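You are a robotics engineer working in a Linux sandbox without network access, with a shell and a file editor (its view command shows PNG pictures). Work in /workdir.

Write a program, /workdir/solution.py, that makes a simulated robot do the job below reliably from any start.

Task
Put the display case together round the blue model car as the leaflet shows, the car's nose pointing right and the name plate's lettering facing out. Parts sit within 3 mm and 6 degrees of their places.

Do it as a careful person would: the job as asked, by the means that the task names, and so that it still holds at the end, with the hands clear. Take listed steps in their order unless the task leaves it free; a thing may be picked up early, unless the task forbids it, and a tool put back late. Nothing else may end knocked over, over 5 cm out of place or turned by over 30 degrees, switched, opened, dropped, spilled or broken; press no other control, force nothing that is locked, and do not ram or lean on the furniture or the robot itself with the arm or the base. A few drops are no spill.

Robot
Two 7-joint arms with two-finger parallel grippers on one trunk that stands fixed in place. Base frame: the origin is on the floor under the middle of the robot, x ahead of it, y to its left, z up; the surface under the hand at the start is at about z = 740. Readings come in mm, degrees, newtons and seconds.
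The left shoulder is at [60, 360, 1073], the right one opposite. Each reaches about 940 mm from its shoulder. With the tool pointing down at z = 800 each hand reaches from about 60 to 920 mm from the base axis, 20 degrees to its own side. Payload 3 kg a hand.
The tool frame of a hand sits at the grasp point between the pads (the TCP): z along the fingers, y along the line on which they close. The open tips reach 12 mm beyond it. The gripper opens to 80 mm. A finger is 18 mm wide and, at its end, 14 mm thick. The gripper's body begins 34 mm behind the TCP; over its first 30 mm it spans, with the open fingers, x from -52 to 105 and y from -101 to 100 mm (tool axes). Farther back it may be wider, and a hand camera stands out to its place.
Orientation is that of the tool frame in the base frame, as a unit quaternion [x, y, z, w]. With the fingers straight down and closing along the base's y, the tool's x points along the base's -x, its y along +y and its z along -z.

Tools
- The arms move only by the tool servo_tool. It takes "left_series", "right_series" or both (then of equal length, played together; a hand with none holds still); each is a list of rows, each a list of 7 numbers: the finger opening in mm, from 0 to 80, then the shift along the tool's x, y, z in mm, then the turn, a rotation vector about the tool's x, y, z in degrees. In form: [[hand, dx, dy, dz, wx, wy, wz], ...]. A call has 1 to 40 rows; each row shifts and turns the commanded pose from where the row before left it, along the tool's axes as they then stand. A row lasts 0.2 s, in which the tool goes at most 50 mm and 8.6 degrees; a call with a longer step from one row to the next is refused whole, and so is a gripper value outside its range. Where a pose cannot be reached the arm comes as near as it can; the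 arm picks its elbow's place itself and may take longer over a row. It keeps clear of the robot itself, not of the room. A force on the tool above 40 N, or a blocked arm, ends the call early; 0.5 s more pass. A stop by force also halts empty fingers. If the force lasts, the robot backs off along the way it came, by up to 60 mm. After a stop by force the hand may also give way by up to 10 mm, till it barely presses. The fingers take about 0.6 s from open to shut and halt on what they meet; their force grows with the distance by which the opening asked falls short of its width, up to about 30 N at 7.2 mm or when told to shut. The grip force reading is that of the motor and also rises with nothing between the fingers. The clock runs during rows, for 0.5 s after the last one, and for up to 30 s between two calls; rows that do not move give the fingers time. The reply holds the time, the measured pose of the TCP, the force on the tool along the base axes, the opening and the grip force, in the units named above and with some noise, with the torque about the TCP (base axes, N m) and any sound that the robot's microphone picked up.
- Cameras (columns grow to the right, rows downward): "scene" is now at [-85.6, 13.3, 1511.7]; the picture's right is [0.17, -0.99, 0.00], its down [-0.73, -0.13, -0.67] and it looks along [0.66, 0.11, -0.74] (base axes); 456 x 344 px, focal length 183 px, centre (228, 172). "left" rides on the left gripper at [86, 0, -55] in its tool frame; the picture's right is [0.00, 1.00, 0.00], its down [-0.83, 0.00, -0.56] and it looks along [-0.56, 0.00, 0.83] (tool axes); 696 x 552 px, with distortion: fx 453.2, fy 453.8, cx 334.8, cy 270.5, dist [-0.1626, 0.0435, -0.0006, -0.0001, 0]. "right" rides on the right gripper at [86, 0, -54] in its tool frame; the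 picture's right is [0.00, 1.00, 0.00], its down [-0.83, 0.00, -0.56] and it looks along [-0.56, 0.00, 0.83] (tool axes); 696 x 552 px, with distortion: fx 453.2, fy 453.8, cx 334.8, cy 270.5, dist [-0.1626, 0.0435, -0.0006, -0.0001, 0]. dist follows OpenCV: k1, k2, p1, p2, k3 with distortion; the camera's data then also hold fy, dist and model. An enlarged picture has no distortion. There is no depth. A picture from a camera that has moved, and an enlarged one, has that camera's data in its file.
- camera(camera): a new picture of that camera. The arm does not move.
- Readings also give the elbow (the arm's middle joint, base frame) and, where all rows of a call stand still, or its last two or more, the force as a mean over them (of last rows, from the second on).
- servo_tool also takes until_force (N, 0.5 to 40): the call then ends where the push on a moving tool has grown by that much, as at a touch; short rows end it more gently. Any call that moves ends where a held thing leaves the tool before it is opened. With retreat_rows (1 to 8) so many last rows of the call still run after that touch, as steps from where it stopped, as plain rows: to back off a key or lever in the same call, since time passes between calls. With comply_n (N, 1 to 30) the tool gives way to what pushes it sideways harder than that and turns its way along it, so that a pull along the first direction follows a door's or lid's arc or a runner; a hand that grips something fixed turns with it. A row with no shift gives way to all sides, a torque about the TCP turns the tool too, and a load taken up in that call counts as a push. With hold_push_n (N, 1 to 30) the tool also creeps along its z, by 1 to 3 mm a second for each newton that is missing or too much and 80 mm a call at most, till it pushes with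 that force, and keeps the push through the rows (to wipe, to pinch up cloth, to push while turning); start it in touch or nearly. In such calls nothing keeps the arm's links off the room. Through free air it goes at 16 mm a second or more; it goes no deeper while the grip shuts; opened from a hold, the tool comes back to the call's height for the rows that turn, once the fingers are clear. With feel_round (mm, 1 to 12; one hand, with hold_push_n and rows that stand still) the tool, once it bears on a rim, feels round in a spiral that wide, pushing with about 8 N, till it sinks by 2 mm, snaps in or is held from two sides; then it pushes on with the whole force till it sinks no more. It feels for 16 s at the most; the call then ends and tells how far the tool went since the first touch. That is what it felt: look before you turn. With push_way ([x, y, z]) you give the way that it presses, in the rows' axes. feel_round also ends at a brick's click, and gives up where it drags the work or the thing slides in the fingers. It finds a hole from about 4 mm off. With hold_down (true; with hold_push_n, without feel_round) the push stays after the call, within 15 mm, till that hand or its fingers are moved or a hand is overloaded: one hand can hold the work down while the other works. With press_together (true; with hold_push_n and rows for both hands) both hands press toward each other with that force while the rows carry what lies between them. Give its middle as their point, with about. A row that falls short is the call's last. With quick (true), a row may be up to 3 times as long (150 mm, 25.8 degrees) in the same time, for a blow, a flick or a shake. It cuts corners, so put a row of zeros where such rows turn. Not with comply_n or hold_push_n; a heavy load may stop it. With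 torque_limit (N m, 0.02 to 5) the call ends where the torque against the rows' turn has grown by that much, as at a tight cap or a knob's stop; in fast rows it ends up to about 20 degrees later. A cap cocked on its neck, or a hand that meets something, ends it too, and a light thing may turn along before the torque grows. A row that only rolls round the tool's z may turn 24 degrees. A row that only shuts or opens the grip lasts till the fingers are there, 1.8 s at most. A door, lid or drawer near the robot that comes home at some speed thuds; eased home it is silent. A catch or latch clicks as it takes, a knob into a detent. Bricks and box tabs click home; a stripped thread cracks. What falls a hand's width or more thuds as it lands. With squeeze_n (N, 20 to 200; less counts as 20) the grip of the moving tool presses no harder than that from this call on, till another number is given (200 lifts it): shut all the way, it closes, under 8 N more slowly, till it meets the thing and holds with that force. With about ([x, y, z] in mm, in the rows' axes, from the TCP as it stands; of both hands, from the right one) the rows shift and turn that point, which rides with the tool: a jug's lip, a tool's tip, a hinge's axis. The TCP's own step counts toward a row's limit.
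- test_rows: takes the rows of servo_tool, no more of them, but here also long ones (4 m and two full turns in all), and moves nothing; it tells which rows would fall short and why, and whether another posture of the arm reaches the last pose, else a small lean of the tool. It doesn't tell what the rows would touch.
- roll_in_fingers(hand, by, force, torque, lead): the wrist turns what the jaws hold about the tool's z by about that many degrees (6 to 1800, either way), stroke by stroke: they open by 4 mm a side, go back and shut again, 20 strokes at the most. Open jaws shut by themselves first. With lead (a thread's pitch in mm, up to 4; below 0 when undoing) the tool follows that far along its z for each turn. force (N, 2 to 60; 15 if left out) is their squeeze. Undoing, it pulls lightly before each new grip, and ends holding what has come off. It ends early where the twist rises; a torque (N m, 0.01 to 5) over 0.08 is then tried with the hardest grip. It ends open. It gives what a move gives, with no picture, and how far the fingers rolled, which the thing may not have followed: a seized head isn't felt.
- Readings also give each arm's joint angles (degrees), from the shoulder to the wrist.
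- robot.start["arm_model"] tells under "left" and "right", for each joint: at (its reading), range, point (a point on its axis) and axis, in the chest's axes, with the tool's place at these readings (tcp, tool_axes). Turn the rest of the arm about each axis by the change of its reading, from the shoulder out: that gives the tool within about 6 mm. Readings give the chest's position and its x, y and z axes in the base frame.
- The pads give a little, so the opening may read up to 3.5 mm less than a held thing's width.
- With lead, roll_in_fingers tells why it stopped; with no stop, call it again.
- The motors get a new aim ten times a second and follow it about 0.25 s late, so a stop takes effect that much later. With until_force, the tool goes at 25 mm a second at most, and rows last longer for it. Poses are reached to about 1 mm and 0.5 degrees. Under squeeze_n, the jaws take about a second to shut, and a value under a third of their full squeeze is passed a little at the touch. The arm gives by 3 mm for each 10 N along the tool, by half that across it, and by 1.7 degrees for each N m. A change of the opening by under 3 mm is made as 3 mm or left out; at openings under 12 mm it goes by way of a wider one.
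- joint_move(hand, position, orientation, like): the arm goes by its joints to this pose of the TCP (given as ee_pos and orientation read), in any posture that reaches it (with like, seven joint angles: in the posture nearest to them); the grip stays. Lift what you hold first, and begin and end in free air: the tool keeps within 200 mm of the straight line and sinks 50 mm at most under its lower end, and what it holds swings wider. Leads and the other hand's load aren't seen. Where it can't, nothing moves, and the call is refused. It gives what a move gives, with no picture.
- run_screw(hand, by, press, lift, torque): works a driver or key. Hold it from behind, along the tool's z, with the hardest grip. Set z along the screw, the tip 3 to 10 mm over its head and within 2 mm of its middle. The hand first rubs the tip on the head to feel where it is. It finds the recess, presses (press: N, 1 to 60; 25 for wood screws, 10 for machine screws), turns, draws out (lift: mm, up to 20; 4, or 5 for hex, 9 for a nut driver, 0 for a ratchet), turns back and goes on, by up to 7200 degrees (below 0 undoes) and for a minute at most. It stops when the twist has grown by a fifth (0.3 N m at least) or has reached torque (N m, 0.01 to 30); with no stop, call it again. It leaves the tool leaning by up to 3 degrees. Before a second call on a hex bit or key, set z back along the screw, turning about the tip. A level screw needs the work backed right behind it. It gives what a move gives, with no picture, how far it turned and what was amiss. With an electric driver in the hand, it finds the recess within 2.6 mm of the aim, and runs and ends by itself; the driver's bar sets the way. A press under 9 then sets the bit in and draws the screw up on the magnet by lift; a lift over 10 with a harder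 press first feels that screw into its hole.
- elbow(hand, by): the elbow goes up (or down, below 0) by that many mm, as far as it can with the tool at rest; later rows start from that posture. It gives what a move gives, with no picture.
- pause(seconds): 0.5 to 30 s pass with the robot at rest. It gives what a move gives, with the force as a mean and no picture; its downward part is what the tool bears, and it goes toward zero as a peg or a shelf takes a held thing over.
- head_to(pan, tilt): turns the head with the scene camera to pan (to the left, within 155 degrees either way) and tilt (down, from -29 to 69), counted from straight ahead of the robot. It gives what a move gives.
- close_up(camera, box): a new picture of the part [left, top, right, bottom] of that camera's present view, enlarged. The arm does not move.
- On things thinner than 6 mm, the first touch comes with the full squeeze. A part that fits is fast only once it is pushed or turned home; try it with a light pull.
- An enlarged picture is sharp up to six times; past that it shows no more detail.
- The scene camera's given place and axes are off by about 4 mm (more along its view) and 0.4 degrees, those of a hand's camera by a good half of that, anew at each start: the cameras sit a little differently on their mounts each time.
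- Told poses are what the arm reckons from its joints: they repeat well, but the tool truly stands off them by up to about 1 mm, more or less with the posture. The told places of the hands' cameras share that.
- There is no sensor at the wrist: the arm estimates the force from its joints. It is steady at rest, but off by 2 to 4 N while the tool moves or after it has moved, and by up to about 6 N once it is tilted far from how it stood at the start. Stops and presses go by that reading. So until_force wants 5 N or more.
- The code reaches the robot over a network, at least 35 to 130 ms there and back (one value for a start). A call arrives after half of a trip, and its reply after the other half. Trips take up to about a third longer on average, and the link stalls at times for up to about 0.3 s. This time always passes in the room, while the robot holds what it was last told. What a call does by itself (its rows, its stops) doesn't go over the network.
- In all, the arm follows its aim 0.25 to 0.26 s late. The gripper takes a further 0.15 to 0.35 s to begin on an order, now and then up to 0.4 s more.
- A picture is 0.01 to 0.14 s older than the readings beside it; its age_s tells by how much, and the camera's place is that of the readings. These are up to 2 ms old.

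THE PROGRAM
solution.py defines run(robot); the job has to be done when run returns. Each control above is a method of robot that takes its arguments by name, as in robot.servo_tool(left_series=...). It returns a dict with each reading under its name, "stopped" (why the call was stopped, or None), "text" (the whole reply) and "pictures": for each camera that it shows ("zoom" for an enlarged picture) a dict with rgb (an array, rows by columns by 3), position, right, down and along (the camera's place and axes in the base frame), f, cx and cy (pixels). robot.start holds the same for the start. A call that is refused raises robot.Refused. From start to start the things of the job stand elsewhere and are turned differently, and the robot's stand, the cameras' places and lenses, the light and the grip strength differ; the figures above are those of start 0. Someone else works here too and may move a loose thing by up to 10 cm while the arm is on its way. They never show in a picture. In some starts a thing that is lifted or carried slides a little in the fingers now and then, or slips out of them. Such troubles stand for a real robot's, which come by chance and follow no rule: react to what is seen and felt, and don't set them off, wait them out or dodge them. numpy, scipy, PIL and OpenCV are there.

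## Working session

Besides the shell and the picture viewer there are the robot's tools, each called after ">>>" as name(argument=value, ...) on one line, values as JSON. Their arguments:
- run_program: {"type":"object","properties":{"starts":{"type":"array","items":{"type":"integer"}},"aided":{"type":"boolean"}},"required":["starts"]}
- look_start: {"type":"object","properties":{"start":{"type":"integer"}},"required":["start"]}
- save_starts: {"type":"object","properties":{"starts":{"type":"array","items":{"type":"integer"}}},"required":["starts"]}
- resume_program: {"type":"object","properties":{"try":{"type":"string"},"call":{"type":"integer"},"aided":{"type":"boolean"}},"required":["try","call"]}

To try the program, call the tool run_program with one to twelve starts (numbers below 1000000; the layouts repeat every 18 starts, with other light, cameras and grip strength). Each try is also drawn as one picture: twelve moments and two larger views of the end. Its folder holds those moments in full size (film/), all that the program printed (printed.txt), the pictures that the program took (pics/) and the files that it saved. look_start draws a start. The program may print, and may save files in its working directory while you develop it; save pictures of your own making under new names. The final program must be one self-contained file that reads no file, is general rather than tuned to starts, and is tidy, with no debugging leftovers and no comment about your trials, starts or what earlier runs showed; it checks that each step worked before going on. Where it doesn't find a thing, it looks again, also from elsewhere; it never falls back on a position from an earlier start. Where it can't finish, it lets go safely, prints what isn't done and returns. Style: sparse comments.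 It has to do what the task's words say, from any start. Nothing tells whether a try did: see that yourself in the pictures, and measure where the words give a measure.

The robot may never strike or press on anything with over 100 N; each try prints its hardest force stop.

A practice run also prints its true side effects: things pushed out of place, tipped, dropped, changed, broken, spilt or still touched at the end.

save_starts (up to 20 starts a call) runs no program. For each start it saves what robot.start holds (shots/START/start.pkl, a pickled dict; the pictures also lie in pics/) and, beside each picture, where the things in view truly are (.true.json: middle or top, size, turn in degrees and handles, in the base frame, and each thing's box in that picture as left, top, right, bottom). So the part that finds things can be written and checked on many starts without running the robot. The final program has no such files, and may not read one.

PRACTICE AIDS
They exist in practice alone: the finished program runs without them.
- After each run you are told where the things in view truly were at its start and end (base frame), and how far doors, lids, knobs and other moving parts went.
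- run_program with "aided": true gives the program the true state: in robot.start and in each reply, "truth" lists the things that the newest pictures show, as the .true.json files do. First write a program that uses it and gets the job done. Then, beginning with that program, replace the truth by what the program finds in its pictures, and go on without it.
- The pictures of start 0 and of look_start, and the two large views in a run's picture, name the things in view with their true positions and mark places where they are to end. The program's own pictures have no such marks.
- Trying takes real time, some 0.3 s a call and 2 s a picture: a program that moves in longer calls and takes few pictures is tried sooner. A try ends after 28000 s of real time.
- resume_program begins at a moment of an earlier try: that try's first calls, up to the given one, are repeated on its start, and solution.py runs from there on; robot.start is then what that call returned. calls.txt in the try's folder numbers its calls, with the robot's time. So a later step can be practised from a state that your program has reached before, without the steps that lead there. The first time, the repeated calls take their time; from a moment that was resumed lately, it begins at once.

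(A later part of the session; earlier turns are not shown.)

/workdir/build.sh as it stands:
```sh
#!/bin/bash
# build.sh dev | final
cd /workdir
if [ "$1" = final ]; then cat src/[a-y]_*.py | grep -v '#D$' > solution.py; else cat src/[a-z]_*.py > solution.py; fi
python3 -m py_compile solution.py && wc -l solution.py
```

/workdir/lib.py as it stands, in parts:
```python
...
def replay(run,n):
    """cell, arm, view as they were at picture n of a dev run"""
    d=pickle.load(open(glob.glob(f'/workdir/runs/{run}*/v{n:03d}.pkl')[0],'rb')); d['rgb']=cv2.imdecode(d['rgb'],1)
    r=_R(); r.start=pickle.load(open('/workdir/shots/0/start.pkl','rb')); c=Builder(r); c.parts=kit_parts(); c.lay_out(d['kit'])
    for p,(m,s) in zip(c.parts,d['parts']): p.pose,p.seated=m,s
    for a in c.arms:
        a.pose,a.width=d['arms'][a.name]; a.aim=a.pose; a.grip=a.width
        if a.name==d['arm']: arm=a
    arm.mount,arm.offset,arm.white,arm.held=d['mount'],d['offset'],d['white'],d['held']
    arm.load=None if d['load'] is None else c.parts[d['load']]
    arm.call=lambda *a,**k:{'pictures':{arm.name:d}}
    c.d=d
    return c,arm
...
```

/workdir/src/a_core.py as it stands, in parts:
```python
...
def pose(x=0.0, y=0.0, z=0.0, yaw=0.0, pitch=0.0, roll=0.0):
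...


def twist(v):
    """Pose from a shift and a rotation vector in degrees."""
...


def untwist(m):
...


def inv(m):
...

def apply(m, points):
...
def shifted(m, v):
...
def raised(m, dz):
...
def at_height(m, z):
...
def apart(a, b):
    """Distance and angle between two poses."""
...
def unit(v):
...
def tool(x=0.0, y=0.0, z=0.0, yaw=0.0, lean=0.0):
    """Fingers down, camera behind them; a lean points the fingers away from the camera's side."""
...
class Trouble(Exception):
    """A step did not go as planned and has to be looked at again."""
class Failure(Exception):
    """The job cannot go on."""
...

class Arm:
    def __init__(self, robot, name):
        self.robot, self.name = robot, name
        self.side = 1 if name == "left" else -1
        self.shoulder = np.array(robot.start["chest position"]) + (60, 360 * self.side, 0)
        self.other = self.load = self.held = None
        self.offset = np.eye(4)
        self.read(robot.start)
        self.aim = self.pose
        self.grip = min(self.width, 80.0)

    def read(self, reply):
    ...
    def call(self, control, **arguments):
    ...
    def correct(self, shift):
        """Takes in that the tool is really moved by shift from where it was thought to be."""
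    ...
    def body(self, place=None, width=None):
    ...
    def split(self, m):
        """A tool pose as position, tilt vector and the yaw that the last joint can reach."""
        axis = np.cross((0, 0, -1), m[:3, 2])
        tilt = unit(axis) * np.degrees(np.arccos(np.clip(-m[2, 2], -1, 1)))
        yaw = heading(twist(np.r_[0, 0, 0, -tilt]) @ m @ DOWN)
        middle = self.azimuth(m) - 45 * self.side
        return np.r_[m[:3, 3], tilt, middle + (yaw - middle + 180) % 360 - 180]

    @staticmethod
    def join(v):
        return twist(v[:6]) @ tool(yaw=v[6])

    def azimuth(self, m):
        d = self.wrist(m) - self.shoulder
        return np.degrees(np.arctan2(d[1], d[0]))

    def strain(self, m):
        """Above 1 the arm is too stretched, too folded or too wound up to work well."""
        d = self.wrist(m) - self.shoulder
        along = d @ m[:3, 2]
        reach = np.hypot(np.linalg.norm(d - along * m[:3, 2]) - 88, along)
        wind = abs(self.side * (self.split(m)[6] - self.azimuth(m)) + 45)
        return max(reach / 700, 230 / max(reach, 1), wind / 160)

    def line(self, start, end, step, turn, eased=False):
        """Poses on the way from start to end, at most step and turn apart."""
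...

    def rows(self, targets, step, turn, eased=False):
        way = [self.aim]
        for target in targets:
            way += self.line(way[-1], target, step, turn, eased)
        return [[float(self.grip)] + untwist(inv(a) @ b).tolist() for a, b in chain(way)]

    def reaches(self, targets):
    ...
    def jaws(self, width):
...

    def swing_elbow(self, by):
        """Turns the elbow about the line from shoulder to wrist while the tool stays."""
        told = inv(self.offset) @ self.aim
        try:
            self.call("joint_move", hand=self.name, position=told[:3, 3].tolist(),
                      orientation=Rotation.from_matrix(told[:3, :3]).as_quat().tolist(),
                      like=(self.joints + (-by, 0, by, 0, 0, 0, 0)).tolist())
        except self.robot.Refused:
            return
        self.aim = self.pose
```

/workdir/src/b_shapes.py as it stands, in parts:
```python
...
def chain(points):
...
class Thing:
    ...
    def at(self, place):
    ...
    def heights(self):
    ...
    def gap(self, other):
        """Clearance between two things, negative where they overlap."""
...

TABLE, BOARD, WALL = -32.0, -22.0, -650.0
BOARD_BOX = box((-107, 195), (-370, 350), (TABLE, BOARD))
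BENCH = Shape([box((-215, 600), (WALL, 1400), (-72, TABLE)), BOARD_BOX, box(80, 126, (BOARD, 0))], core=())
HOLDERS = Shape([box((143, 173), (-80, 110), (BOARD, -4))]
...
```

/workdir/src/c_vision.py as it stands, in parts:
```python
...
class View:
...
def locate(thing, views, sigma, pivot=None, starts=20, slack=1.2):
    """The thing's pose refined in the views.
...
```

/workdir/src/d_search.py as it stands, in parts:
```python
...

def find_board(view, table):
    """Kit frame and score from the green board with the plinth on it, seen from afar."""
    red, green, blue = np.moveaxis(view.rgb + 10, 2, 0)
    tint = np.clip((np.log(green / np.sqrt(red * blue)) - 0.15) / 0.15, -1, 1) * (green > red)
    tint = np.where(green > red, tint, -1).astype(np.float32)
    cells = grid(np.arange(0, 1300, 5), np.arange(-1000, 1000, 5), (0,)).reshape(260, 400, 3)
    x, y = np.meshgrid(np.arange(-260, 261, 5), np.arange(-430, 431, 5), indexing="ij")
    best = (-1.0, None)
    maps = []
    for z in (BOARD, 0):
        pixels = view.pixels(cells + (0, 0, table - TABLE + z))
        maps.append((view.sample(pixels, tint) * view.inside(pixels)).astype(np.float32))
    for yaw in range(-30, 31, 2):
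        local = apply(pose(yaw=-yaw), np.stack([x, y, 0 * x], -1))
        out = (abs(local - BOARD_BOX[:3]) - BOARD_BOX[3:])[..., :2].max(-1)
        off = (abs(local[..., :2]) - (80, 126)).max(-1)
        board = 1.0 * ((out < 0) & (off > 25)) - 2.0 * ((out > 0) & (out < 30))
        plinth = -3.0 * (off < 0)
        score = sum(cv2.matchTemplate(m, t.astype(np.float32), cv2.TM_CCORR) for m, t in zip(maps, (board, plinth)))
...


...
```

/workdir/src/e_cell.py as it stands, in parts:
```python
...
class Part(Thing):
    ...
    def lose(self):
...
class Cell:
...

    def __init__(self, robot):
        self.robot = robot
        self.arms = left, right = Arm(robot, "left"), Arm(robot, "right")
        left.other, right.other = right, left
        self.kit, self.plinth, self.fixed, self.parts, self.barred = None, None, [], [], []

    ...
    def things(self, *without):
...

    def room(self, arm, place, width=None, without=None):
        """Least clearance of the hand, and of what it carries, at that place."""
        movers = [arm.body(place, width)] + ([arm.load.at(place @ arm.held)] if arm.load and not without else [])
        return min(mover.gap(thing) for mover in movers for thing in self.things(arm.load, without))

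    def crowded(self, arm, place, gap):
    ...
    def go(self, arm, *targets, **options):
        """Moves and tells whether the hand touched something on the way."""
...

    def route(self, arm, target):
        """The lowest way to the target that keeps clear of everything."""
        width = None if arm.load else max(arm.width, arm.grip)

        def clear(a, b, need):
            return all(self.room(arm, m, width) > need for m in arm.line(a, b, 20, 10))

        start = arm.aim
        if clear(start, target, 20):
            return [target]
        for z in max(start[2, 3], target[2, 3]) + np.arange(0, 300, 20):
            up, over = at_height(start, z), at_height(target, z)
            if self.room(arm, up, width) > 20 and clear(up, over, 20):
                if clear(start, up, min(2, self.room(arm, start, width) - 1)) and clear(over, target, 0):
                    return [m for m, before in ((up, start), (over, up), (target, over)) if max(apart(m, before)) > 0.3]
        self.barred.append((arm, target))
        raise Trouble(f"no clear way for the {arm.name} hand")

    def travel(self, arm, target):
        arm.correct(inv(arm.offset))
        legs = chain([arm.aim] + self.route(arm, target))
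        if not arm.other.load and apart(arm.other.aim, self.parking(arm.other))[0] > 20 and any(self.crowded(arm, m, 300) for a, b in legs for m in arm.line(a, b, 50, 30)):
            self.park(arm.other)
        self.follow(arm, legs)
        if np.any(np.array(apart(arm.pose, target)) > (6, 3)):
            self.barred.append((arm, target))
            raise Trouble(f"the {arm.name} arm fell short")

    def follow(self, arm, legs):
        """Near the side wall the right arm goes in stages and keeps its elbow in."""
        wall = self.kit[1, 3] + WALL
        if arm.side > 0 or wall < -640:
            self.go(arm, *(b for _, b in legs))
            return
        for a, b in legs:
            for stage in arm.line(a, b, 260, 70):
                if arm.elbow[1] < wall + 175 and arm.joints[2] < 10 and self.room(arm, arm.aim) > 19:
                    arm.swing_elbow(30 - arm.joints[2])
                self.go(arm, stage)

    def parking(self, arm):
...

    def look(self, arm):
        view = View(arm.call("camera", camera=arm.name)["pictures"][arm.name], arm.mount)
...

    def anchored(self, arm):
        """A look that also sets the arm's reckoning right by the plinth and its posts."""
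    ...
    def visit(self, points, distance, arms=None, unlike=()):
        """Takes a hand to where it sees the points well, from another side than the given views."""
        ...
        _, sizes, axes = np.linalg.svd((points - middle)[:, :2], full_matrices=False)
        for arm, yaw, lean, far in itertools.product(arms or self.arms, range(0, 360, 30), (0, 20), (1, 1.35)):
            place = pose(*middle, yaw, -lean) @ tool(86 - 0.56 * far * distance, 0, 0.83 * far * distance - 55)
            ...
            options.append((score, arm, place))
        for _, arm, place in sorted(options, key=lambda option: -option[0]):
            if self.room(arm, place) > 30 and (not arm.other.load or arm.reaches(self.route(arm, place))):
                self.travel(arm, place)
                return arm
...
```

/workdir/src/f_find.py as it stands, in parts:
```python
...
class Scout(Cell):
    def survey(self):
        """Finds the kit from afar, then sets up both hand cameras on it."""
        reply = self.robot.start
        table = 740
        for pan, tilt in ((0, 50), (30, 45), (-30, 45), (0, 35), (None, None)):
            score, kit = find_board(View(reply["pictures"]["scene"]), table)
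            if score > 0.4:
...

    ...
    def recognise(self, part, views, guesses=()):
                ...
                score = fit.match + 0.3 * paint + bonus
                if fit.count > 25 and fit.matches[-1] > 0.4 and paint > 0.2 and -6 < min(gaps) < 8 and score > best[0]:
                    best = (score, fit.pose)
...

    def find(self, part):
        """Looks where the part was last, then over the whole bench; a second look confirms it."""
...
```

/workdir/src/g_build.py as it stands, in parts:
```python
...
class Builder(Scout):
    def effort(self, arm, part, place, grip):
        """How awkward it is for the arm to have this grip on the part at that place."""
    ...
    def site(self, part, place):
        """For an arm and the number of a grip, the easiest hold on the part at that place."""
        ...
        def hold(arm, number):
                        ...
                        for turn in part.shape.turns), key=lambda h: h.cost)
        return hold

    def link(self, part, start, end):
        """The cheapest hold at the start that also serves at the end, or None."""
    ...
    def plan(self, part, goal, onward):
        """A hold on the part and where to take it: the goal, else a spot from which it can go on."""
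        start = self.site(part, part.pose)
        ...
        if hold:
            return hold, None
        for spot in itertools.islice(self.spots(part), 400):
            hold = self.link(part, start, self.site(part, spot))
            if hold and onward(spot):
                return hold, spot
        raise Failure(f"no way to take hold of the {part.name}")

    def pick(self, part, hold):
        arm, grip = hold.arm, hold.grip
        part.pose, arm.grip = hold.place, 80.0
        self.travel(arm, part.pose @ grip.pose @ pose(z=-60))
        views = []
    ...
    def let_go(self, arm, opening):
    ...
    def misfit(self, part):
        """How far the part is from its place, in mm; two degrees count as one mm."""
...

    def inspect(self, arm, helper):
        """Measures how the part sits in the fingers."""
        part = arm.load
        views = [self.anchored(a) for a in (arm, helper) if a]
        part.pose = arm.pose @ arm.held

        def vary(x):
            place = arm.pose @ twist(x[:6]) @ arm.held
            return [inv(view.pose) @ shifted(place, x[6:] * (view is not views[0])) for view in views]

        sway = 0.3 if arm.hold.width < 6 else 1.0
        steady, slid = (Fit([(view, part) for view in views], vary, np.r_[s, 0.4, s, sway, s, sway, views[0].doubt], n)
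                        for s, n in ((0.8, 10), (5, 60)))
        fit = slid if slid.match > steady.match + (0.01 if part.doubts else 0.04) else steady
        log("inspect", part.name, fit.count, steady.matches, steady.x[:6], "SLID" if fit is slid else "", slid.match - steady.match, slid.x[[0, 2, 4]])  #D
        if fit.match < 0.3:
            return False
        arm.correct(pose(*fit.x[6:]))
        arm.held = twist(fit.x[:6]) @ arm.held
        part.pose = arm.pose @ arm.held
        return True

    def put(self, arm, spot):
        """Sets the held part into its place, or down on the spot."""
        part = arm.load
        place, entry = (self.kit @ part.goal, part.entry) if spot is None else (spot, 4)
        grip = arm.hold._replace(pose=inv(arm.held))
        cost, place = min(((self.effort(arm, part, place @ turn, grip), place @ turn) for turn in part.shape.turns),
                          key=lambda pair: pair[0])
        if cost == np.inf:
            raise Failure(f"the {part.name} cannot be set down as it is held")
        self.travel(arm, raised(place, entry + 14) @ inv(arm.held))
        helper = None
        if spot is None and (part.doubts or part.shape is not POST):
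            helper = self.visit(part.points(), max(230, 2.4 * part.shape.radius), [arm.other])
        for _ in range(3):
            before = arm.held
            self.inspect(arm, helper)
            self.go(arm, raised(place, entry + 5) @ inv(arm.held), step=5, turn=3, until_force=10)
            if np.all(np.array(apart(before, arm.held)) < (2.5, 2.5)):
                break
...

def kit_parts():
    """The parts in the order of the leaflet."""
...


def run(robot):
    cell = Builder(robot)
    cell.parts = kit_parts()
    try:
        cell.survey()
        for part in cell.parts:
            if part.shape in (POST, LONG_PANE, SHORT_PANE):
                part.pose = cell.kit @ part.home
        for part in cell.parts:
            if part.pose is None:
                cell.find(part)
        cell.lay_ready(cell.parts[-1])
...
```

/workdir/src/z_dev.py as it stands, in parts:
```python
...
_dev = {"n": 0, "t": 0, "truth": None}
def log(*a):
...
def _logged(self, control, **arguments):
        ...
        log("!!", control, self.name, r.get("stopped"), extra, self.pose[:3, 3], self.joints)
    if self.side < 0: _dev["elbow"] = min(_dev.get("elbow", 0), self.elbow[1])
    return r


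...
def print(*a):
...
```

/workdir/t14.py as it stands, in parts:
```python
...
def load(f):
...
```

```bash
cd /workdir && python3 - <<'E'
import re
p='src/a_core.py'; s=open(p).read()
s=s.replace('''        self.shoulder = np.array(robot.start["chest position"]) + (60, 360 * self.side, 0)
        self.other = self.load = self.held = None
''','''        self.links = Linkage(robot.start, name)
        self.shoulder = self.links.points[0]
        self.other = self.load = self.held = None
''')
s=s.replace('''class Arm:
''','''class Linkage:
    """The joints of an arm, to foresee where its elbow goes."""

    def __init__(self, start, name):
        model, chest = start["arm_model"][name], np.array(start["chest position"])
        self.zero, self.axes, self.points = np.array(model["at"]), unit(model["axis"]), np.array(model["point"]) + chest
        self.middle, self.span = np.mean(model["range"], 1), np.ptp(model["range"], axis=1) / 2
        self.tool = pose(*(chest + model["tcp"]))
        self.tool[:3, :3] = np.transpose(model["tool_axes"])

    def state(self, joints):
        """Tool pose, Jacobian and elbow."""
        m, points, axes = np.eye(4), [], []
        for point, axis, angle in zip(self.points, self.axes, joints - self.zero):
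            points.append(apply(m, point)), axes.append(m[:3, :3] @ axis)
            turn = twist(np.r_[point, axis * angle])
            m = m @ shifted(turn, -turn[:3, :3] @ point)
        m = m @ self.tool
        return m, np.c_[np.radians(np.cross(axes, m[:3, 3] - points)), axes].T, points[3]

    def toward(self, joints, place):
        """The least change of the joints that takes the tool to a near place."""
        now, jacobian, _ = self.state(joints)
        miss = untwist(inv(now) @ place).reshape(2, 3) @ now[:3, :3].T
        return joints + np.linalg.lstsq(jacobian, miss.ravel(), rcond=None)[0]

    def swing(self, joints, sign):
        """Postures with the same tool pose, the elbow turned ever farther one way."""
        place, way, postures = self.state(joints)[0], sign * np.eye(7)[2], [joints]
        for _ in range(8):
            free = np.linalg.svd(self.state(postures[-1])[1])[2][-1]
            way = free * np.sign(free @ way)
            postures.append(self.toward(postures[-1] + 16 * way, place))
        return postures[1:]


class Arm:
''')
i=s.index('    def swing_elbow')
s=s[:i]+'''    def take_posture(self, joints):
        told = inv(self.offset) @ self.aim
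        try:
            stopped = self.call("joint_move", hand=self.name, position=told[:3, 3].tolist(), like=joints.tolist(),
                                orientation=Rotation.from_matrix(told[:3, :3]).as_quat().tolist())["stopped"]
        except self.robot.Refused as refusal:
            stopped = refusal
        if stopped:
            self.aim = self.pose
            raise Trouble(f"the {self.name} elbow did not turn: {stopped}")
'''
open(p,'w').write(s)

p='src/e_cell.py'; s=open(p).read()
i=s.index('    def route'); j=s.index('    def look(')
s=s[:i]+'''    def route(self, arm, target):
        """The lowest way to the target that keeps clear of everything, also of what may have been moved."""
        width = None if arm.load else max(arm.width, arm.grip)

        def clear(a, b, need):
            return all(self.room(arm, m, width) > need for m in arm.line(a, b, 20, 10))

        def aloft(m):
            return min(mover.heights()[0] for mover in self.movers(arm, m, width)) > self.kit[2, 3] + 35

        start = arm.aim
        if aloft(start) and aloft(target) and clear(start, target, 20):
            return [target]
        for z in max(start[2, 3], target[2, 3]) + np.arange(0, 300, 20):
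            up, over = at_height(start, z), at_height(target, z)
            if aloft(up) and aloft(over) and self.room(arm, up, width) > 20 and clear(up, over, 20):
                if clear(start, up, min(2, self.room(arm, start, width) - 1)) and clear(over, target, 0):
                    return [m for m, before in ((up, start), (over, up)) if max(apart(m, before)) > 0.3
                            and max(apart(m, target)) > 0.3] + [target]
        self.barred.append((arm, target))
        raise Trouble(f"no clear way for the {arm.name} hand")

    def travel(self, arm, target):
        arm.correct(inv(arm.offset))
        targets, other = self.route(arm, target), arm.other
        if not other.load and apart(other.aim, self.parking(other))[0] > 20:
            if any(self.crowded(arm, m, 300) for m in arm.way(targets, 50, 30)):
                self.park(other)
        if not self.follow(arm, targets) or np.any(np.array(apart(arm.pose, target)) > (6, 3)):
            self.barred.append((arm, target))
            raise Trouble(f"the {arm.name} arm fell short")

    def follow(self, arm, targets):
        """Goes there with the elbow turned so that it keeps off the wall and does not drift."""
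        links, way = arm.links, arm.way(targets, 40, 10)

        def rate(swing):
            postures = list(itertools.accumulate(way, links.toward, initial=(swing or [arm.joints])[-1]))
            near = self.kit[1, 3] + WALL + ELBOW_ROOM - min(links.state(q)[2][1] for q in swing + postures[1:])
            wound = np.maximum(abs(np.array(postures) - links.middle) - links.span + 8, 0).max(0).sum()
            return max(near, 0) + wound + max(abs(postures[-1][2]) - 30, 0) / 3 + len(swing), near, swing

        options = [rate([])]
        if options[0][0] > 5:
            for sign in (1, -1):
                swing = links.swing(arm.joints, sign)
                options += [rate(swing[:n]) for n in (1, 2, 3, 4, 6, 8)]
        _, near, swing = min(options, key=lambda option: option[0])
        if swing or near > 0: log("follow", arm.name, len(way), near, options[0][:2], len(swing), arm.joints)  #D
        if near > 15 and len(way) > 3:
            return all(self.follow(arm, [m]) for m in (targets if targets[1:] else [way[len(way) // 2]] + targets))
        if near > 25:
            return False
        for joints in swing:
            arm.take_posture(joints)
        self.go(arm, *targets)
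        return True

    def parking(self, arm):
        return tool(430, self.kit[1, 3] + 20 + 410 * arm.side, self.kit[2, 3] + 250)

    def park(self, arm):
        self.follow(arm, self.route(arm, self.parking(arm)))

'''+s[j:]
s=s.replace('''    def room(self, arm, place, width=None, without=None):
        """Least clearance of the hand, and of what it carries, at that place."""
        movers = [arm.body(place, width)] + ([arm.load.at(place @ arm.held)] if arm.load and not without else [])
        return min(mover.gap(thing) for mover in movers for thing in self.things(arm.load, without))
''','''    @staticmethod
    def movers(arm, place, width):
        return [arm.body(place, width)] + ([arm.load.at(place @ arm.held)] if arm.load else [])

    def room(self, arm, place, width=None, without=None):
        """Least clearance of the hand, and of what it carries, at that place."""
        movers = self.movers(arm, place, width)[:1 if without else 2]
        return min(mover.gap(thing) for mover in movers for thing in self.things(arm.load, without))
''')
s=s.replace('''itertools.product(arms or self.arms, range(0, 360, 30), (0, 20), (1, 1.35)):''','''itertools.product(arms or self.arms, range(0, 360, 30), (0, 20), (1, 1.35, 1.8)):''')
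s=s.replace('''        for _, arm, place in sorted(options, key=lambda option: -option[0]):
            if self.room(arm, place) > 30 and (not arm.other.load or arm.reaches(self.route(arm, place))):
''','''        for _, arm, place in sorted(options, key=lambda option: -option[0]):
            if self.room(arm, place) > 30 and (not arm.other.load or arm.reaches(self.route(arm, place))):
''')
open(p,'w').write(s)

p='src/a_core.py'; s=open(p).read()
s=s.replace('''    def rows(self, targets, step, turn, eased=False):
        way = [self.aim]
        for target in targets:
            way += self.line(way[-1], target, step, turn, eased)
        return [[float(self.grip)] + untwist(inv(a) @ b).tolist() for a, b in chain(way)]
''','''    def way(self, targets, step, turn, eased=False):
        return [m for start, end in chain([self.aim, *targets]) for m in self.line(start, end, step, turn, eased)]

    def rows(self, targets, step, turn, eased=False):
        way = [self.aim] + self.way(targets, step, turn, eased)
        return [[self.grip] + untwist(inv(a) @ b).tolist() for a, b in chain(way)]
''').replace("self.grip = min(self.width, 80.0)","self.grip = 80.0").replace("[[self.grip] + untwist","[[float(self.grip)] + untwist")
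open(p,'w').write(s)
p='src/b_shapes.py'; s=open(p).read()
s=s.replace("TABLE, BOARD, WALL = -32.0, -22.0, -650.0\n","TABLE, BOARD, WALL = -32.0, -22.0, -650.0\nTABLE_HEIGHT, ELBOW_ROOM = 740.0, 165.0\n")
open(p,'w').write(s)
p='src/f_find.py'; s=open(p).read()
s=s.replace('''        table = 740
''','').replace('''View(reply["pictures"]["scene"]), table)''','''View(reply["pictures"]["scene"]))''')
s=s.replace("and -6 < min(gaps) < 8 and","and -4 - part.shape.radius / 20 < min(gaps) < 8 and")
open(p,'w').write(s)
p='src/d_search.py'; s=open(p).read()
s=s.replace("def find_board(view, table):","def find_board(view):").replace("table - TABLE","TABLE_HEIGHT - TABLE")
open(p,'w').write(s)
E
grep -n "find_board" *.py | head; grep -n "#3[5-9]\|#4[0-2] " runs/019_start2/log.txt | cut -c1-200 | head -20; grep -n "#4[1-9] " runs/019_start9/log.txt | cut -c1-220 | head -24
```

```text
t13.py:7:    t=time.time(); sc,K=find_board(View(s['pictures']['scene']),740)
82: 191 #35 anchor left 0 0.00 [0. 0. 0. 0. 0. 0.] [1.8 1.8 1.5]
83: 191 #35 pick corner post left 115 [0.82] [-0.67 -0.91 -0.29 0.05 -0.03 0.12]
84: 192 #36 pick corner post left 218 [0.82 0.72] [-0.09 0.05 0.05 0.01 -0.06 0.07]
85: 196 #36 grip 14.00 [ 0.14 0.04 0.21 -0.03 -0.17 -0.11]
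86: 200 #37 anchor left 203 0.84 [-0.59 -1. -0.37 0.01 0.24 -0.1 ] [0.4 0.14 0.37]
87: 200 #37 inspect corner post 125 [0.56] [-0.45 -0.34 0.21 -0.23 -0.01 -0.43] SLID 0.06 [-1.01 0.62 3.9 ]
88: 201 #38 anchor left 200 0.73 [-0.11 0.01 0.03 -0.05 0.01 0.02] [0.43 0.12 0.35]
89: 201 #38 inspect corner post 142 [0.61] [-0.61 0.16 0.38 -0.51 -0.79 -0.72]  0.03 [-0.77 0.47 -0.81]
90: 202 #38 hover [0.43 0.74 0.24]
91: 203 #38 hover [0.43 0.64 0.34]
92: 204 #38 down True 15.58 [-0.72 -0.04 15.58 0.24 0.26 0.08] [ 0.9 0.7 -0.8]
93: 206 #38 PRINT the corner post did not go home
94: 208 #38 !! joint_move right None [] [ 429.8 -274.2 1022.6] [ -6.3 -27.5 19.2 152.6 10.7 54.3 4.7]
95: 215 #39 anchor left 204 0.86 [-0.24 -0.87 -0.52 0.02 0.12 -0.05] [0.43 0.14 0.35]
96: 215 #40 anchor right 690 0.71 [-1.76 -0.38 -0.79 -0.17 -0.07 0.04] [0.1 0.42 0.33]
97: 215 #40 inspect corner post 278 [0.6 0.59] [ 0.15 -0.02 -0.35 -0.11 -1.99 -0.5 ] SLID 0.02 [ 0.6 -0.6 -2.42]
98: 216 #40 hover [0.78 0.71 0.33]
99: 217 #40 hover [0.61 0.31 0.14]
100: 220 #40 down True -0.29 [-0.08 0.06 -0.29 -0.14 -0.17 0.11] [1.7 1. 0. ]
101: 224 #41 anchor left 327 0.79 [-0.33 -0.15 -0.41 0.13 0.09 0.03] [0.38 0.09 0.26]
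97: 267 #41 pick long pane right 108 [0.72 0.64] [ 0.29 -0.18 -0.18 0.01 -0.27 -0. ]
98: 271 #41 grip 3.00 [ 0.23 -0.14 -0.25 0.25 -0.08 -0.1 ]
99: 285 #42 anchor right 224 0.59 [-0.87 -1.92 -0.95 -0.16 -0.09 0. ] [0.13 0.46 0.27]
100: 285 #43 anchor left 689 0.63 [ 1.31 0.96 -1.01 0.09 -0.16 -0.04] [0.18 0.26 0.4 ]
101: 285 #43 inspect long pane 115 [0.61 0.68] [ 1.43 0.75 0.32 0.28 -0.21 0.03] SLID 0.06 [ 3.35 0.72 -0.15]
102: 287 #44 anchor right 258 0.62 [-0.33 0.11 -0.04 -0.05 -0.01 -0.04] [0.1 0.41 0.25]
103: 287 #45 anchor left 640 0.60 [ 0.05 0.05 -0.08 0.03 -0.04 0.01] [0.19 0.26 0.42]
104: 287 #45 inspect long pane 113 [0.77 0.73] [-0.1 0.06 -0.01 -0.2 0.36 0.02]  0.00 [-0.17 -0. 0.41]
105: 288 #45 hover [0.83 0.29 0.53]
106: 289 #45 hover [0.93 0.49 1.15]
107: 290 #45 hover [1.03 0.49 1.15]
108: 297 #45 down True -0.77 [ 0.41 -0.23 -0.77 -0.01 -0.36 -0.12] [ 0.7 -0.2 -1.1]
109: 302 #46 anchor right 204 0.56 [-0.05 -0.24 0.67 0.08 0.15 -0.13] [0.08 0.82 0.33]
110: 302 #46 check 50 0.88 [ 0.27 0.01 -1.01 0.44 0.1 -0.06] 1.05
111: 302 #46 plan short pane left 0.62 0.00 [602.28 160.12 809.83 -0. -0. -0. -0. ] False
112: 307 #46 !! joint_move right None [] [ 422.28 -181.44 951.35] [ 24.7 -14.5 0.6 155.1 6.1 38. -24.4]
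113: 314 #47 anchor left 70 0.73 [ 0.41 0.37 -0.11 -0.04 0.08 0.01] [0.22 0.5 0.74]
114: 314 #47 pick short pane left 95 [0.76] [ 0.37 -0.19 -0.24 -0.16 -0.05 -0.14]
115: 316 #48 pick short pane left 178 [0.73 0.74] [-0.05 0.06 -0.02 -0.06 0.03 -0.02]
116: 320 #48 grip 3.00 [ 0.26 -0.38 0.08 0.08 -0.29 -0.15]
117: 326 #48 PRINT no place to look from
118: 327 #48 PRINT no place to look from
119: 328 #48 PRINT no place to look from
120: 329 #48 PRINT no place to look from
```

```bash
cd /workdir && python3 - <<'E'
p='src/g_build.py'; s=open(p).read()
i=s.index('    def inspect('); j=s.index('def kit_parts')
s=s[:i]+'''    def inspect(self, arm, helper):
        """Measures how the part sits in the fingers and tells whether that is as it was thought."""
        part = arm.load
        views = [self.anchored(a) for a in (arm, helper) if a]
        part.pose = arm.pose @ arm.held

        def vary(x):
            place = arm.pose @ twist(x[:6]) @ arm.held
            return [inv(view.pose) @ shifted(place, x[6:] * (view is not views[0])) for view in views]

        sway = 0.3 if arm.hold.width < 6 else 1.0
        steady, slid = (Fit([(view, part) for view in views], vary, np.r_[s, 0.4, s, sway, s, sway, views[0].doubt], n)
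                        for s, n in ((0.8, 10), (5, 60)))
        fit = slid if slid.match > steady.match + (0.01 if part.doubts else 0.04) else steady
        log("inspect", part.name, fit.count, steady.matches, steady.x[:6], "SLID" if fit is slid else "", slid.match - steady.match, slid.x[[0, 2, 4]])  #D
        if fit.match < 0.3 or fit is slid and not helper and not part.doubts:
            return False
        arm.correct(pose(*fit.x[6:]))
        arm.held = twist(fit.x[:6]) @ arm.held
        part.pose = arm.pose @ arm.held
        return abs(fit.x[:6]).max() < 2

    def observer(self, arm):
        """Brings the other hand to where its camera sees the held part, if there is room for it."""
        try:
            return self.visit(arm.load.points(), max(230, 2.4 * arm.load.shape.radius), [arm.other])
        except Trouble as trouble:
            print(trouble)
            arm.load.doubts += 1
            return None

    def way_in(self, arm, place):
        """The best of the like-looking turns of the held part at that place, or None if the hand cannot get there."""
        part, grip = arm.load, arm.hold._replace(pose=inv(arm.held))
        cost, place = min(((self.effort(arm, part, place @ turn, grip), place @ turn) for turn in part.shape.turns),
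                          key=lambda pair: pair[0])
        return place if cost < np.inf else None

    def deliver(self, arm, goal, onward):
        """Takes the held part to the goal, else to a spot from which it can go on, else to any spot."""
        if goal is not None and self.way_in(arm, goal) is not None:
            return self.put(arm, self.way_in(arm, goal), True)
        spots = [spot for spot in itertools.islice(self.spots(arm.load), 400) if self.way_in(arm, spot) is not None]
        if not spots:
            raise Failure(f"the {arm.load.name} cannot be set down as it is held")
        return self.put(arm, self.way_in(arm, next(filter(onward, spots), spots[0])), False)

    def put(self, arm, place, final):
        part, helper = arm.load, None
        entry = part.entry if final else 4
        self.travel(arm, raised(place, entry + 14) @ inv(arm.held))
        for look in range(4):
            if final and not helper and (look or part.doubts or part.shape is not POST or arm.hold.cost > 0.6):
                helper = self.observer(arm)
            if self.inspect(arm, helper):
                break
            self.go(arm, raised(place, entry + 14) @ inv(arm.held), step=5, turn=3, until_force=10)
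        hover = raised(place, entry + 5)
        self.go(arm, hover @ inv(arm.held), step=5, turn=3, until_force=10)
        for _ in range(3):
            off = apply(part.pose, part.shape.corners) - apply(hover, part.shape.corners)
            log("hover", np.abs(off).max(0))  #D
            if abs(off[:, :2]).max() < 0.7:
                break
            self.go(arm, hover @ inv(arm.held))
        touched = self.go(arm, raised(place, -7) @ inv(arm.held), step=3, until_force=8)
        short = part.pose[2, 3] - place[2, 3]
        log("down", touched, short, untwist(inv(place) @ part.pose), arm.force)  #D
        if short > (3 if final else 6) or not touched:
            part.doubts += 1
            self.go(arm, raised(arm.aim, entry + 14 - short), step=8)
            raise Trouble(f"the {part.name} did not go home")
        self.let_go(arm, arm.hold.opening)
        arm.jaws(80)
        part.pose, part.doubts = place, 0
        self.check(part, self.anchored(arm))

    def check(self, part, view):
        """Sees whether a part stands where it was put."""
        fit = locate(part, [view], (2, 2, 1.5, 1.5, 1.5, 1.5), pose(*part.pose[:3, 3]))
        put, part.pose = part.pose, fit.pose
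        part.seated = self.misfit(part) < 2.2
        log("check", fit.count, fit.match, fit.x, self.misfit(part))  #D
        if fit.match < 0.42:
            part.lose()
        elif part.seated:
            part.pose = put

    def bring(self, part, ready=None):
        """Gets the part into its place or, if ready is given, to any spot that passes that test."""
        goal = None if ready else self.kit @ part.goal
        onward = ready or (lambda spot: self.link(part, self.site(part, spot), self.site(part, goal)))
        troubles = collections.Counter()
        for _ in range(30):
            try:
                arm = next((arm for arm in self.arms if arm.load is part), None)
                if part.pose is None:
                    self.find(part)
                    part.seated = self.misfit(part) < 2.5
                elif arm:
                    self.deliver(arm, goal, onward)
                elif ready(part.pose) if ready else part.seated:
                    return
                else:
                    self.pick(part, self.plan(part, goal, onward))
            except Trouble as trouble:
                print(trouble)
                troubles[str(trouble)] += 1
                if max(troubles.values()) > 5:
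                    break
        raise Failure(f"the {part.name} could not be brought to its place")

    def handy(self, plate, place):
        """Whether a hand will still get at the name plate there when the case is built."""
        built = copy.copy(self)
        built.parts = [part.at(self.kit @ part.goal) for part in self.parts if part is not plate]
        return built.link(plate, built.site(plate, place), built.site(plate, self.kit @ plate.goal))

    def assemble(self):
        self.survey()
        for part in self.parts:
            if part.shape in (POST, LONG_PANE, SHORT_PANE):
                part.pose = self.kit @ part.home
        for part in self.parts:
            if part.pose is None:
                self.find(part)
        plate = self.parts[-1]
        self.bring(plate, functools.partial(self.handy, plate))
        for part in self.parts:
            self.bring(part)

    def withdraw(self):
        """Sets down whatever is still held and takes the hands away."""
        for arm in sorted(self.arms, key=lambda arm: not arm.load):
            try:
                if arm.load:
                    self.deliver(arm, None, lambda spot: True)
            except (Trouble, Failure) as reason:
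                print(reason)
            try:
                if arm.load:
                    self.go(arm, raised(arm.aim, self.kit[2, 3] + TABLE - arm.load.heights()[0]), step=4, until_force=8)
                    self.let_go(arm, arm.hold.opening)
                self.park(arm)
            except Trouble as reason:
                print(reason)


'''+s[j:]
s=s.replace('''        """A hold on the part and where to take it: the goal, else a spot from which it can go on."""''','''        """A hold on the part that serves at the goal, else at a spot from which it can go on."""''')
s=s.replace("            return hold, None\n","            return hold\n").replace("                return hold, spot\n","                return hold\n")
s=s.replace('''        arm, grip = hold.arm, hold.grip
''','''        arm, grip = hold.arm, hold.grip
        log("plan", part.name, arm.name, hold.cost, grip.cost, arm.split(hold.place @ grip.pose))  #D
''')
i=s.index('def run(robot)')
s=s[:i]+'''def run(robot):
    builder = Builder(robot, kit_parts())
    try:
        builder.assemble()
    except (Trouble, Failure) as reason:
        print("Stopped:", reason)
    if builder.kit is not None:
        builder.withdraw()
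    left = [part.name for part in builder.parts if not part.seated]
    print("Not done: " + ", ".join(left) if left else "The display case is complete.")
'''
open(p,'w').write(s)
p='src/e_cell.py'; s=open(p).read()
s=s.replace('''    def __init__(self, robot):
        self.robot = robot
        self.arms''','''    def __init__(self, robot, parts):
        self.robot, self.parts = robot, parts
        self.arms''').replace("self.kit, self.plinth, self.fixed, self.parts, self.barred = None, None, [], [], []","self.kit, self.plinth, self.fixed, self.barred = None, None, [], []")
open(p,'w').write(s)
p='lib.py'; s=open(p).read()
s=s.replace("c=Builder(r); c.parts=kit_parts();","c=Builder(r,kit_parts());")
open(p,'w').write(s)
p='src/z_dev.py'; s=open(p).read()
s=s.replace('''    if self.side < 0: _dev["elbow"] = min(_dev.get("elbow", 0), self.elbow[1])
''','''    if self.side < 0: _dev["elbow"] = min(_dev.get("elbow", 0), self.elbow[1])
    if self.load and control == "servo_tool": _dev["carry"] = _dev.get("carry", 0) + 1
''')
open(p,'w').write(s)
E
./build.sh dev; cat t18.py
```

```text
1426 solution.py
from lib import *
import json
class R: pass
def cell_of(n):
    r=R(); r.start=pickle.load(open(f'shots/{n}/start.pkl','rb')); c=Builder(r); c.parts=kit_parts()
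    d=json.load(open(glob.glob(f'shots/{n}/pics/*scene.true.json')[0])); d=d if isinstance(d,list) else d['things']
    g=lambda s:[t for t in d if s in t['name']][0]
    c.lay_out(pose(*g('plinth')['centre'][:2],772))
    for p in c.parts:
        if p.shape in (POST,LONG_PANE,SHORT_PANE): p.pose=c.kit@p.home
        else:
            t=g({'car':'model car','lid':'lid'}.get(p.name,p.name)); p.pose=pose(*t['centre'],t['yaw'],0,-90 if t['tilt']>45 else 0)
            if 0<t['tilt']<45: p.pose=twist([*t['centre'],t['tilt']*(1 if p.shape is CAR else -1),0,0])@pose(yaw=t['yaw'])
    return c
def show(c,p,hold,spot):
    v=hold.arm.split(hold.place@hold.grip.pose); lean=np.linalg.norm(v[3:6])
    return f"{hold.arm.name[0].upper()}{v[6]:.0f}"+(f"/{lean:.0f}" if lean>1 else '')+('e' if hold.grip.width==76 else '')+(' via(%.0f,%.0f,%.0f)'%(*(spot[:2,3]-c.kit[:2,3]),heading(spot)) if spot is not None else '')
if __name__=='__main__':
  for n in map(int,sys.argv[1:]):
    c=cell_of(n); t0=time.time(); out=[]; plate=c.parts[-1]
    def onward(place):
        f=copy.copy(c); f.parts=[p.at(c.kit@p.goal) for p in c.parts if p is not plate]
        return f.link(plate,f.site(plate,place),f.site(plate,c.kit@plate.goal))
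    try:
        if not onward(plate.pose):
            h,s=c.plan(plate,None,onward); out.append('pre '+show(c,plate,h,s)); plate.pose=s
        for p in c.parts:
            G=c.kit@p.goal
            while True:
                h,s=c.plan(p,G,lambda s:c.link(p,c.site(p,s),c.site(p,G))); out.append(show(c,p,h,s)); p.pose=G if s is None else s
                if s is None: break
    except Failure as e: out.append(str(e))
    print(n,c.kit[:2,3],'%.0fs'%(time.time()-t0),' | '.join(out),flush=True)
```

>>> run_program(starts=[2,4,7,9,14,16], aided=true)

```text
start 2: the program ran to its end; ended at 436 s after 259 calls; force stops 0; side effects: none; picture: runs/021_start2/film.png
truly, at the start (base frame, mm): slotted corner post middle [815.0, 205.0, 793.0], turned -90.0 degrees; slotted corner post middle [815.0, 155.0, 793.0], turned -90.0 degrees; slotted corner post middle [815.0, 105.0, 793.0], turned -90.0 degrees; slotted corner post middle [815.0, 55.0, 793.0], turned -90.0 degrees; blue model car middle [653.0, -257.0, 769.0], turned -113.0 degrees; long clear pane middle [690.0, -60.0, 784.0], turned 0.0 degrees; long clear pane middle [690.0, -100.0, 784.0], turned 0.0 degrees; short clear pane middle [802.0, 300.0, 784.0], turned 0.0 degrees; short clear pane middle [802.0, 260.0, 784.0], turned 0.0 degrees; clear case lid middle [644.0, 413.0, 766.0], turned -10.0 degrees; name plate middle [626.0, 276.0, 759.0], turned -9.0 degrees; case plinth middle [657.0, 115.0, 765.0], turned -90.0 degrees; display case project board middle [710.0, 105.0, 754.0], turned -90.0 degrees
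truly, at the end (base frame, mm): slotted corner post middle [613.0, 225.0, 797.0], turned -90.0 degrees; slotted corner post middle [613.0, 5.0, 797.0], turned -90.0 degrees; slotted corner post middle [721.0, 5.0, 797.0], turned -90.0 degrees; blue model car middle [667.0, 115.0, 796.0], turned -90.0 degrees; long clear pane middle [721.0, 115.0, 806.0], turned -90.0 degrees; long clear pane middle [614.0, 115.0, 806.0], turned 90.0 degrees; short clear pane middle [667.0, 225.0, 806.0], turned 0.0 degrees; short clear pane middle [667.0, 5.0, 806.0], turned 0.0 degrees; clear case lid middle [667.0, 116.0, 849.0], turned -90.0 degrees; name plate middle [589.0, 115.0, 781.0], turned -90.0 degrees
The display case is complete.

start 4: the program ran to its end; ended at 426 s after 275 calls; force stops 0; side effects: case pane on the floor; picture: runs/021_start4/film.png
truly, at the start (base frame, mm): slotted corner post middle [765.0, 55.0, 793.0], turned -90.0 degrees; slotted corner post middle [765.0, 5.0, 793.0], turned -90.0 degrees; slotted corner post middle [765.0, -45.0, 793.0], turned -90.0 degrees; slotted corner post middle [765.0, -95.0, 793.0], turned -90.0 degrees; blue model car middle [648.0, -385.0, 769.0], turned -86.0 degrees; long clear pane middle [640.0, -210.0, 784.0], turned 0.0 degrees; long clear pane middle [640.0, -250.0, 784.0], turned 0.0 degrees; short clear pane middle [752.0, 150.0, 784.0], turned 0.0 degrees; short clear pane middle [752.0, 110.0, 784.0], turned 0.0 degrees; clear case lid middle [572.0, 316.0, 764.0], turned 165.0 degrees; name plate middle [553.0, 143.0, 759.0], turned -19.0 degrees; case plinth middle [607.0, -35.0, 765.0], turned -90.0 degrees; display case project board middle [660.0, -45.0, 754.0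], turned -90.0 degrees
truly, at the end (base frame, mm): slotted corner post middle [671.0, 75.0, 797.0], turned 0.0 degrees; slotted corner post middle [563.0, 75.0, 797.0], turned 0.0 degrees; slotted corner post middle [563.0, -145.0, 797.0], turned -90.0 degrees; slotted corner post middle [671.0, -146.0, 797.0], turned -180.0 degrees; blue model car middle [618.0, -35.0, 796.0], turned -90.0 degrees; long clear pane middle [671.0, -36.0, 806.0], turned 90.0 degrees; long clear pane middle [329.0, 81.0, 1.0], turned -57.0 degrees; short clear pane middle [752.0, 150.0, 784.0], turned 0.0 degrees; short clear pane middle [752.0, 110.0, 784.0], turned 0.0 degrees; clear case lid middle [572.0, 316.0, 764.0], turned 165.0 degrees; name plate middle [547.0, 165.0, 759.0], turned -90.0 degrees
the long pane did not go home
the long pane did not go home
the long pane did not go home
the long pane did not go home
the long pane did not go home
the long pane did not go home
Stopped: the long pane could not be brought to its place
the right arm fell short
Not done: long pane, short pane, short pane, lid, name plate

start 7: the program ran to its end; ended at 486 s after 288 calls; force stops 0; side effects: none; picture: runs/021_start7/film.png
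truly, at the start (base frame, mm): slotted corner post middle [615.0, 205.0, 793.0], turned -90.0 degrees; slotted corner post middle [615.0, 155.0, 793.0], turned -90.0 degrees; slotted corner post middle [615.0, 105.0, 793.0], turned -90.0 degrees; slotted corner post middle [615.0, 55.0, 793.0], turned -90.0 degrees; blue model car middle [471.0, -256.0, 769.0], turned 47.0 degrees; long clear pane middle [490.0, -60.0, 784.0], turned 0.0 degrees; long clear pane middle [490.0, -100.0, 784.0], turned 0.0 degrees; short clear pane middle [602.0, 300.0, 784.0], turned 0.0 degrees; short clear pane middle [602.0, 260.0, 784.0], turned 0.0 degrees; clear case lid middle [486.0, 481.0, 765.0], turned 144.0 degrees; name plate middle [440.0, 283.0, 759.0], turned 0.0 degrees; case plinth middle [457.0, 115.0, 765.0], turned -90.0 degrees; display case project board middle [510.0, 105.0, 754.0], turned -90.0 degrees; display case leaflet middle [826.0, 168.0, 873.0], turned -101.0 degrees
truly, at the end (base frame, mm): slotted corner post middle [521.0, 225.0, 797.0], turned 0.0 degrees; slotted corner post middle [413.0, 225.0, 797.0], turned 1.0 degrees; slotted corner post middle [413.0, 5.0, 797.0], turned -90.0 degrees; slotted corner post middle [521.0, 5.0, 797.0], turned -90.0 degrees; blue model car middle [467.0, 114.0, 796.0], turned -90.0 degrees; long clear pane middle [521.0, 116.0, 806.0], turned 90.0 degrees; long clear pane middle [414.0, 115.0, 806.0], turned 90.0 degrees; short clear pane middle [467.0, 226.0, 806.0], turned 0.0 degrees; short clear pane middle [467.0, 5.0, 806.0], turned 0.0 degrees; clear case lid middle [468.0, 116.0, 849.0], turned 90.0 degrees; name plate middle [389.0, 116.0, 781.0], turned -90.0 degrees; case plinth middle [457.0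, 115.0, 765.0], turned -90.0 degrees; folded blue t-shirt middle [610.0, 803.0, 771.0], turned -89.0 degrees; display case project board middle [510.0, 105.0, 754.0], turned -90.0 degrees; folded blue t-shirt middle [613.0, 807.0, 750.0], turned -91.0 degrees
the left arm fell short
the left arm fell short
the left arm fell short
the left arm fell short
the right arm was stopped: stopped in row 18 (right hand): the arm was blocked (forearm on something outside); the commanded pose is now the measured one
The display case is complete.

start 9: the program ran to its end; ended at 469 s after 263 calls; force stops 0; side effects: none; picture: runs/021_start9/film.png
truly, at the start (base frame, mm): slotted corner post middle [615.0, 105.0, 793.0], turned -90.0 degrees; slotted corner post middle [615.0, 55.0, 793.0], turned -90.0 degrees; slotted corner post middle [615.0, 5.0, 793.0], turned -90.0 degrees; slotted corner post middle [615.0, -45.0, 793.0], turned -90.0 degrees; blue model car middle [462.0, -364.0, 769.0], turned 114.0 degrees; long clear pane middle [490.0, -160.0, 784.0], turned 0.0 degrees; long clear pane middle [490.0, -200.0, 784.0], turned 0.0 degrees; short clear pane middle [602.0, 200.0, 784.0], turned 0.0 degrees; short clear pane middle [602.0, 160.0, 784.0], turned 0.0 degrees; clear case lid middle [460.0, 349.0, 764.0], turned 5.0 degrees; name plate middle [393.0, 193.0, 759.0], turned -142.0 degrees; display case leaflet middle [816.0, 142.0, 873.0], turned -83.0 degrees; case plinth middle [457.0, 15.0, 765.0], turned -90.0 degrees; display case project board middle [510.0, 5.0, 754.0], turned -90.0 degrees
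truly, at the end (base frame, mm): slotted corner post middle [521.0, 125.0, 797.0], turned 0.0 degrees; slotted corner post middle [413.0, 125.0, 797.0], turned 0.0 degrees; slotted corner post middle [413.0, -95.0, 797.0], turned -90.0 degrees; slotted corner post middle [521.0, -95.0, 797.0], turned 180.0 degrees; blue model car middle [467.0, 15.0, 796.0], turned -90.0 degrees; long clear pane middle [521.0, 15.0, 806.0], turned 90.0 degrees; long clear pane middle [414.0, 15.0, 806.0], turned 90.0 degrees; short clear pane middle [467.0, 125.0, 806.0], turned 0.0 degrees; short clear pane middle [467.0, -95.0, 806.0], turned 0.0 degrees; clear case lid middle [467.0, 15.0, 849.0], turned 90.0 degrees; name plate middle [389.0, 15.0, 781.0], turned -90.0 degrees; folded blue t-shirt middle [610.0, 703.0, 771.0], turned -89.0 degrees; folded blue t-shirt middle [613.0, 707.0, 750.0], turned -91.0 degrees
the name plate did not go home
no clear way for the left hand
no clear way for the left hand
no clear way for the left hand
no clear way for the left hand
no clear way for the left hand
no clear way for the left hand
Stopped: the name plate could not be brought to its place
no clear way for the left hand
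Not done: name plate

start 14: the program ran to its end; ended at 482 s after 282 calls; force stops 0; side effects: none; picture: runs/021_start14/film.png
truly, at the start (base frame, mm): slotted corner post middle [815.0, 205.0, 793.0], turned -90.0 degrees; slotted corner post middle [815.0, 155.0, 793.0], turned -90.0 degrees; slotted corner post middle [815.0, 105.0, 793.0], turned -90.0 degrees; slotted corner post middle [815.0, 55.0, 793.0], turned -90.0 degrees; blue model car middle [761.0, -249.0, 769.0], turned 67.0 degrees; long clear pane middle [690.0, -60.0, 784.0], turned 0.0 degrees; long clear pane middle [690.0, -100.0, 784.0], turned 0.0 degrees; short clear pane middle [802.0, 300.0, 784.0], turned 0.0 degrees; short clear pane middle [802.0, 260.0, 784.0], turned 0.0 degrees; clear case lid middle [695.0, 418.0, 766.0], turned 6.0 degrees; name plate middle [640.0, 283.0, 759.0], turned 0.0 degrees; case plinth middle [657.0, 115.0, 765.0], turned -90.0 degrees; display case project board middle [710.0, 105.0, 754.0], turned -90.0 degrees; display case leaflet middle [991.0, 28.0, 873.0], turned -92.0 degrees
truly, at the end (base frame, mm): slotted corner post middle [613.0, 225.0, 797.0], turned -90.0 degrees; slotted corner post middle [613.0, 5.0, 797.0], turned -90.0 degrees; slotted corner post middle [721.0, 5.0, 797.0], turned -89.0 degrees; blue model car middle [668.0, 114.0, 796.0], turned -90.0 degrees; long clear pane middle [721.0, 115.0, 806.0], turned -90.0 degrees; long clear pane middle [613.0, 115.0, 806.0], turned 90.0 degrees; short clear pane middle [667.0, 225.0, 806.0], turned 0.0 degrees; short clear pane middle [667.0, 5.0, 806.0], turned 0.0 degrees; clear case lid middle [668.0, 115.0, 849.0], turned 90.0 degrees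; name plate middle [589.0, 116.0, 781.0], turned -90.0 degrees
The display case is complete.

start 16: the program ran to its end; ended at 425 s after 238 calls; force stops 0; side effects: none; picture: runs/021_start16/film.png
truly, at the start (base frame, mm): slotted corner post middle [665.0, 205.0, 793.0], turned -90.0 degrees; slotted corner post middle [665.0, 155.0, 793.0], turned -90.0 degrees; slotted corner post middle [665.0, 105.0, 793.0], turned -90.0 degrees; slotted corner post middle [665.0, 55.0, 793.0], turned -90.0 degrees; blue model car middle [606.0, -237.0, 769.0], turned -95.0 degrees; long clear pane middle [540.0, -60.0, 784.0], turned 0.0 degrees; long clear pane middle [540.0, -100.0, 784.0], turned 0.0 degrees; short clear pane middle [652.0, 300.0, 784.0], turned 0.0 degrees; short clear pane middle [652.0, 260.0, 784.0], turned 0.0 degrees; clear case lid middle [450.0, 438.0, 765.0], turned -10.0 degrees; name plate middle [383.0, 224.0, 746.0], turned 85.0 degrees; case plinth middle [507.0, 115.0, 765.0], turned -90.0 degrees; display case project board middle [560.0, 105.0, 754.0], turned -90.0 degrees; display case leaflet middle [867.0, 197.0, 873.0], turned -87.0 degrees
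truly, at the end (base frame, mm): slotted corner post middle [571.0, 225.0, 797.0], turned 0.0 degrees; slotted corner post middle [463.0, 225.0, 797.0], turned 0.0 degrees; slotted corner post middle [463.0, 5.0, 797.0], turned -90.0 degrees; slotted corner post middle [571.0, 5.0, 797.0], turned -90.0 degrees; blue model car middle [518.0, 115.0, 796.0], turned -90.0 degrees; long clear pane middle [571.0, 116.0, 806.0], turned -90.0 degrees; long clear pane middle [463.0, 115.0, 806.0], turned 90.0 degrees; short clear pane middle [518.0, 225.0, 806.0], turned 0.0 degrees; short clear pane middle [517.0, 5.0, 806.0], turned 0.0 degrees; clear case lid middle [517.0, 115.0, 849.0], turned -90.0 degrees; name plate middle [439.0, 115.0, 781.0], turned -90.0 degrees; folded blue t-shirt middle [660.0, 803.0, 771.0], turned -89.0 degrees; folded blue t-shirt middle [663.0, 807.0, 750.0], turned -91.0 degrees
the name plate did not go home
Stopped: the name plate cannot be set down as it is held
the name plate cannot be set down as it is held
Not done: name plate
```

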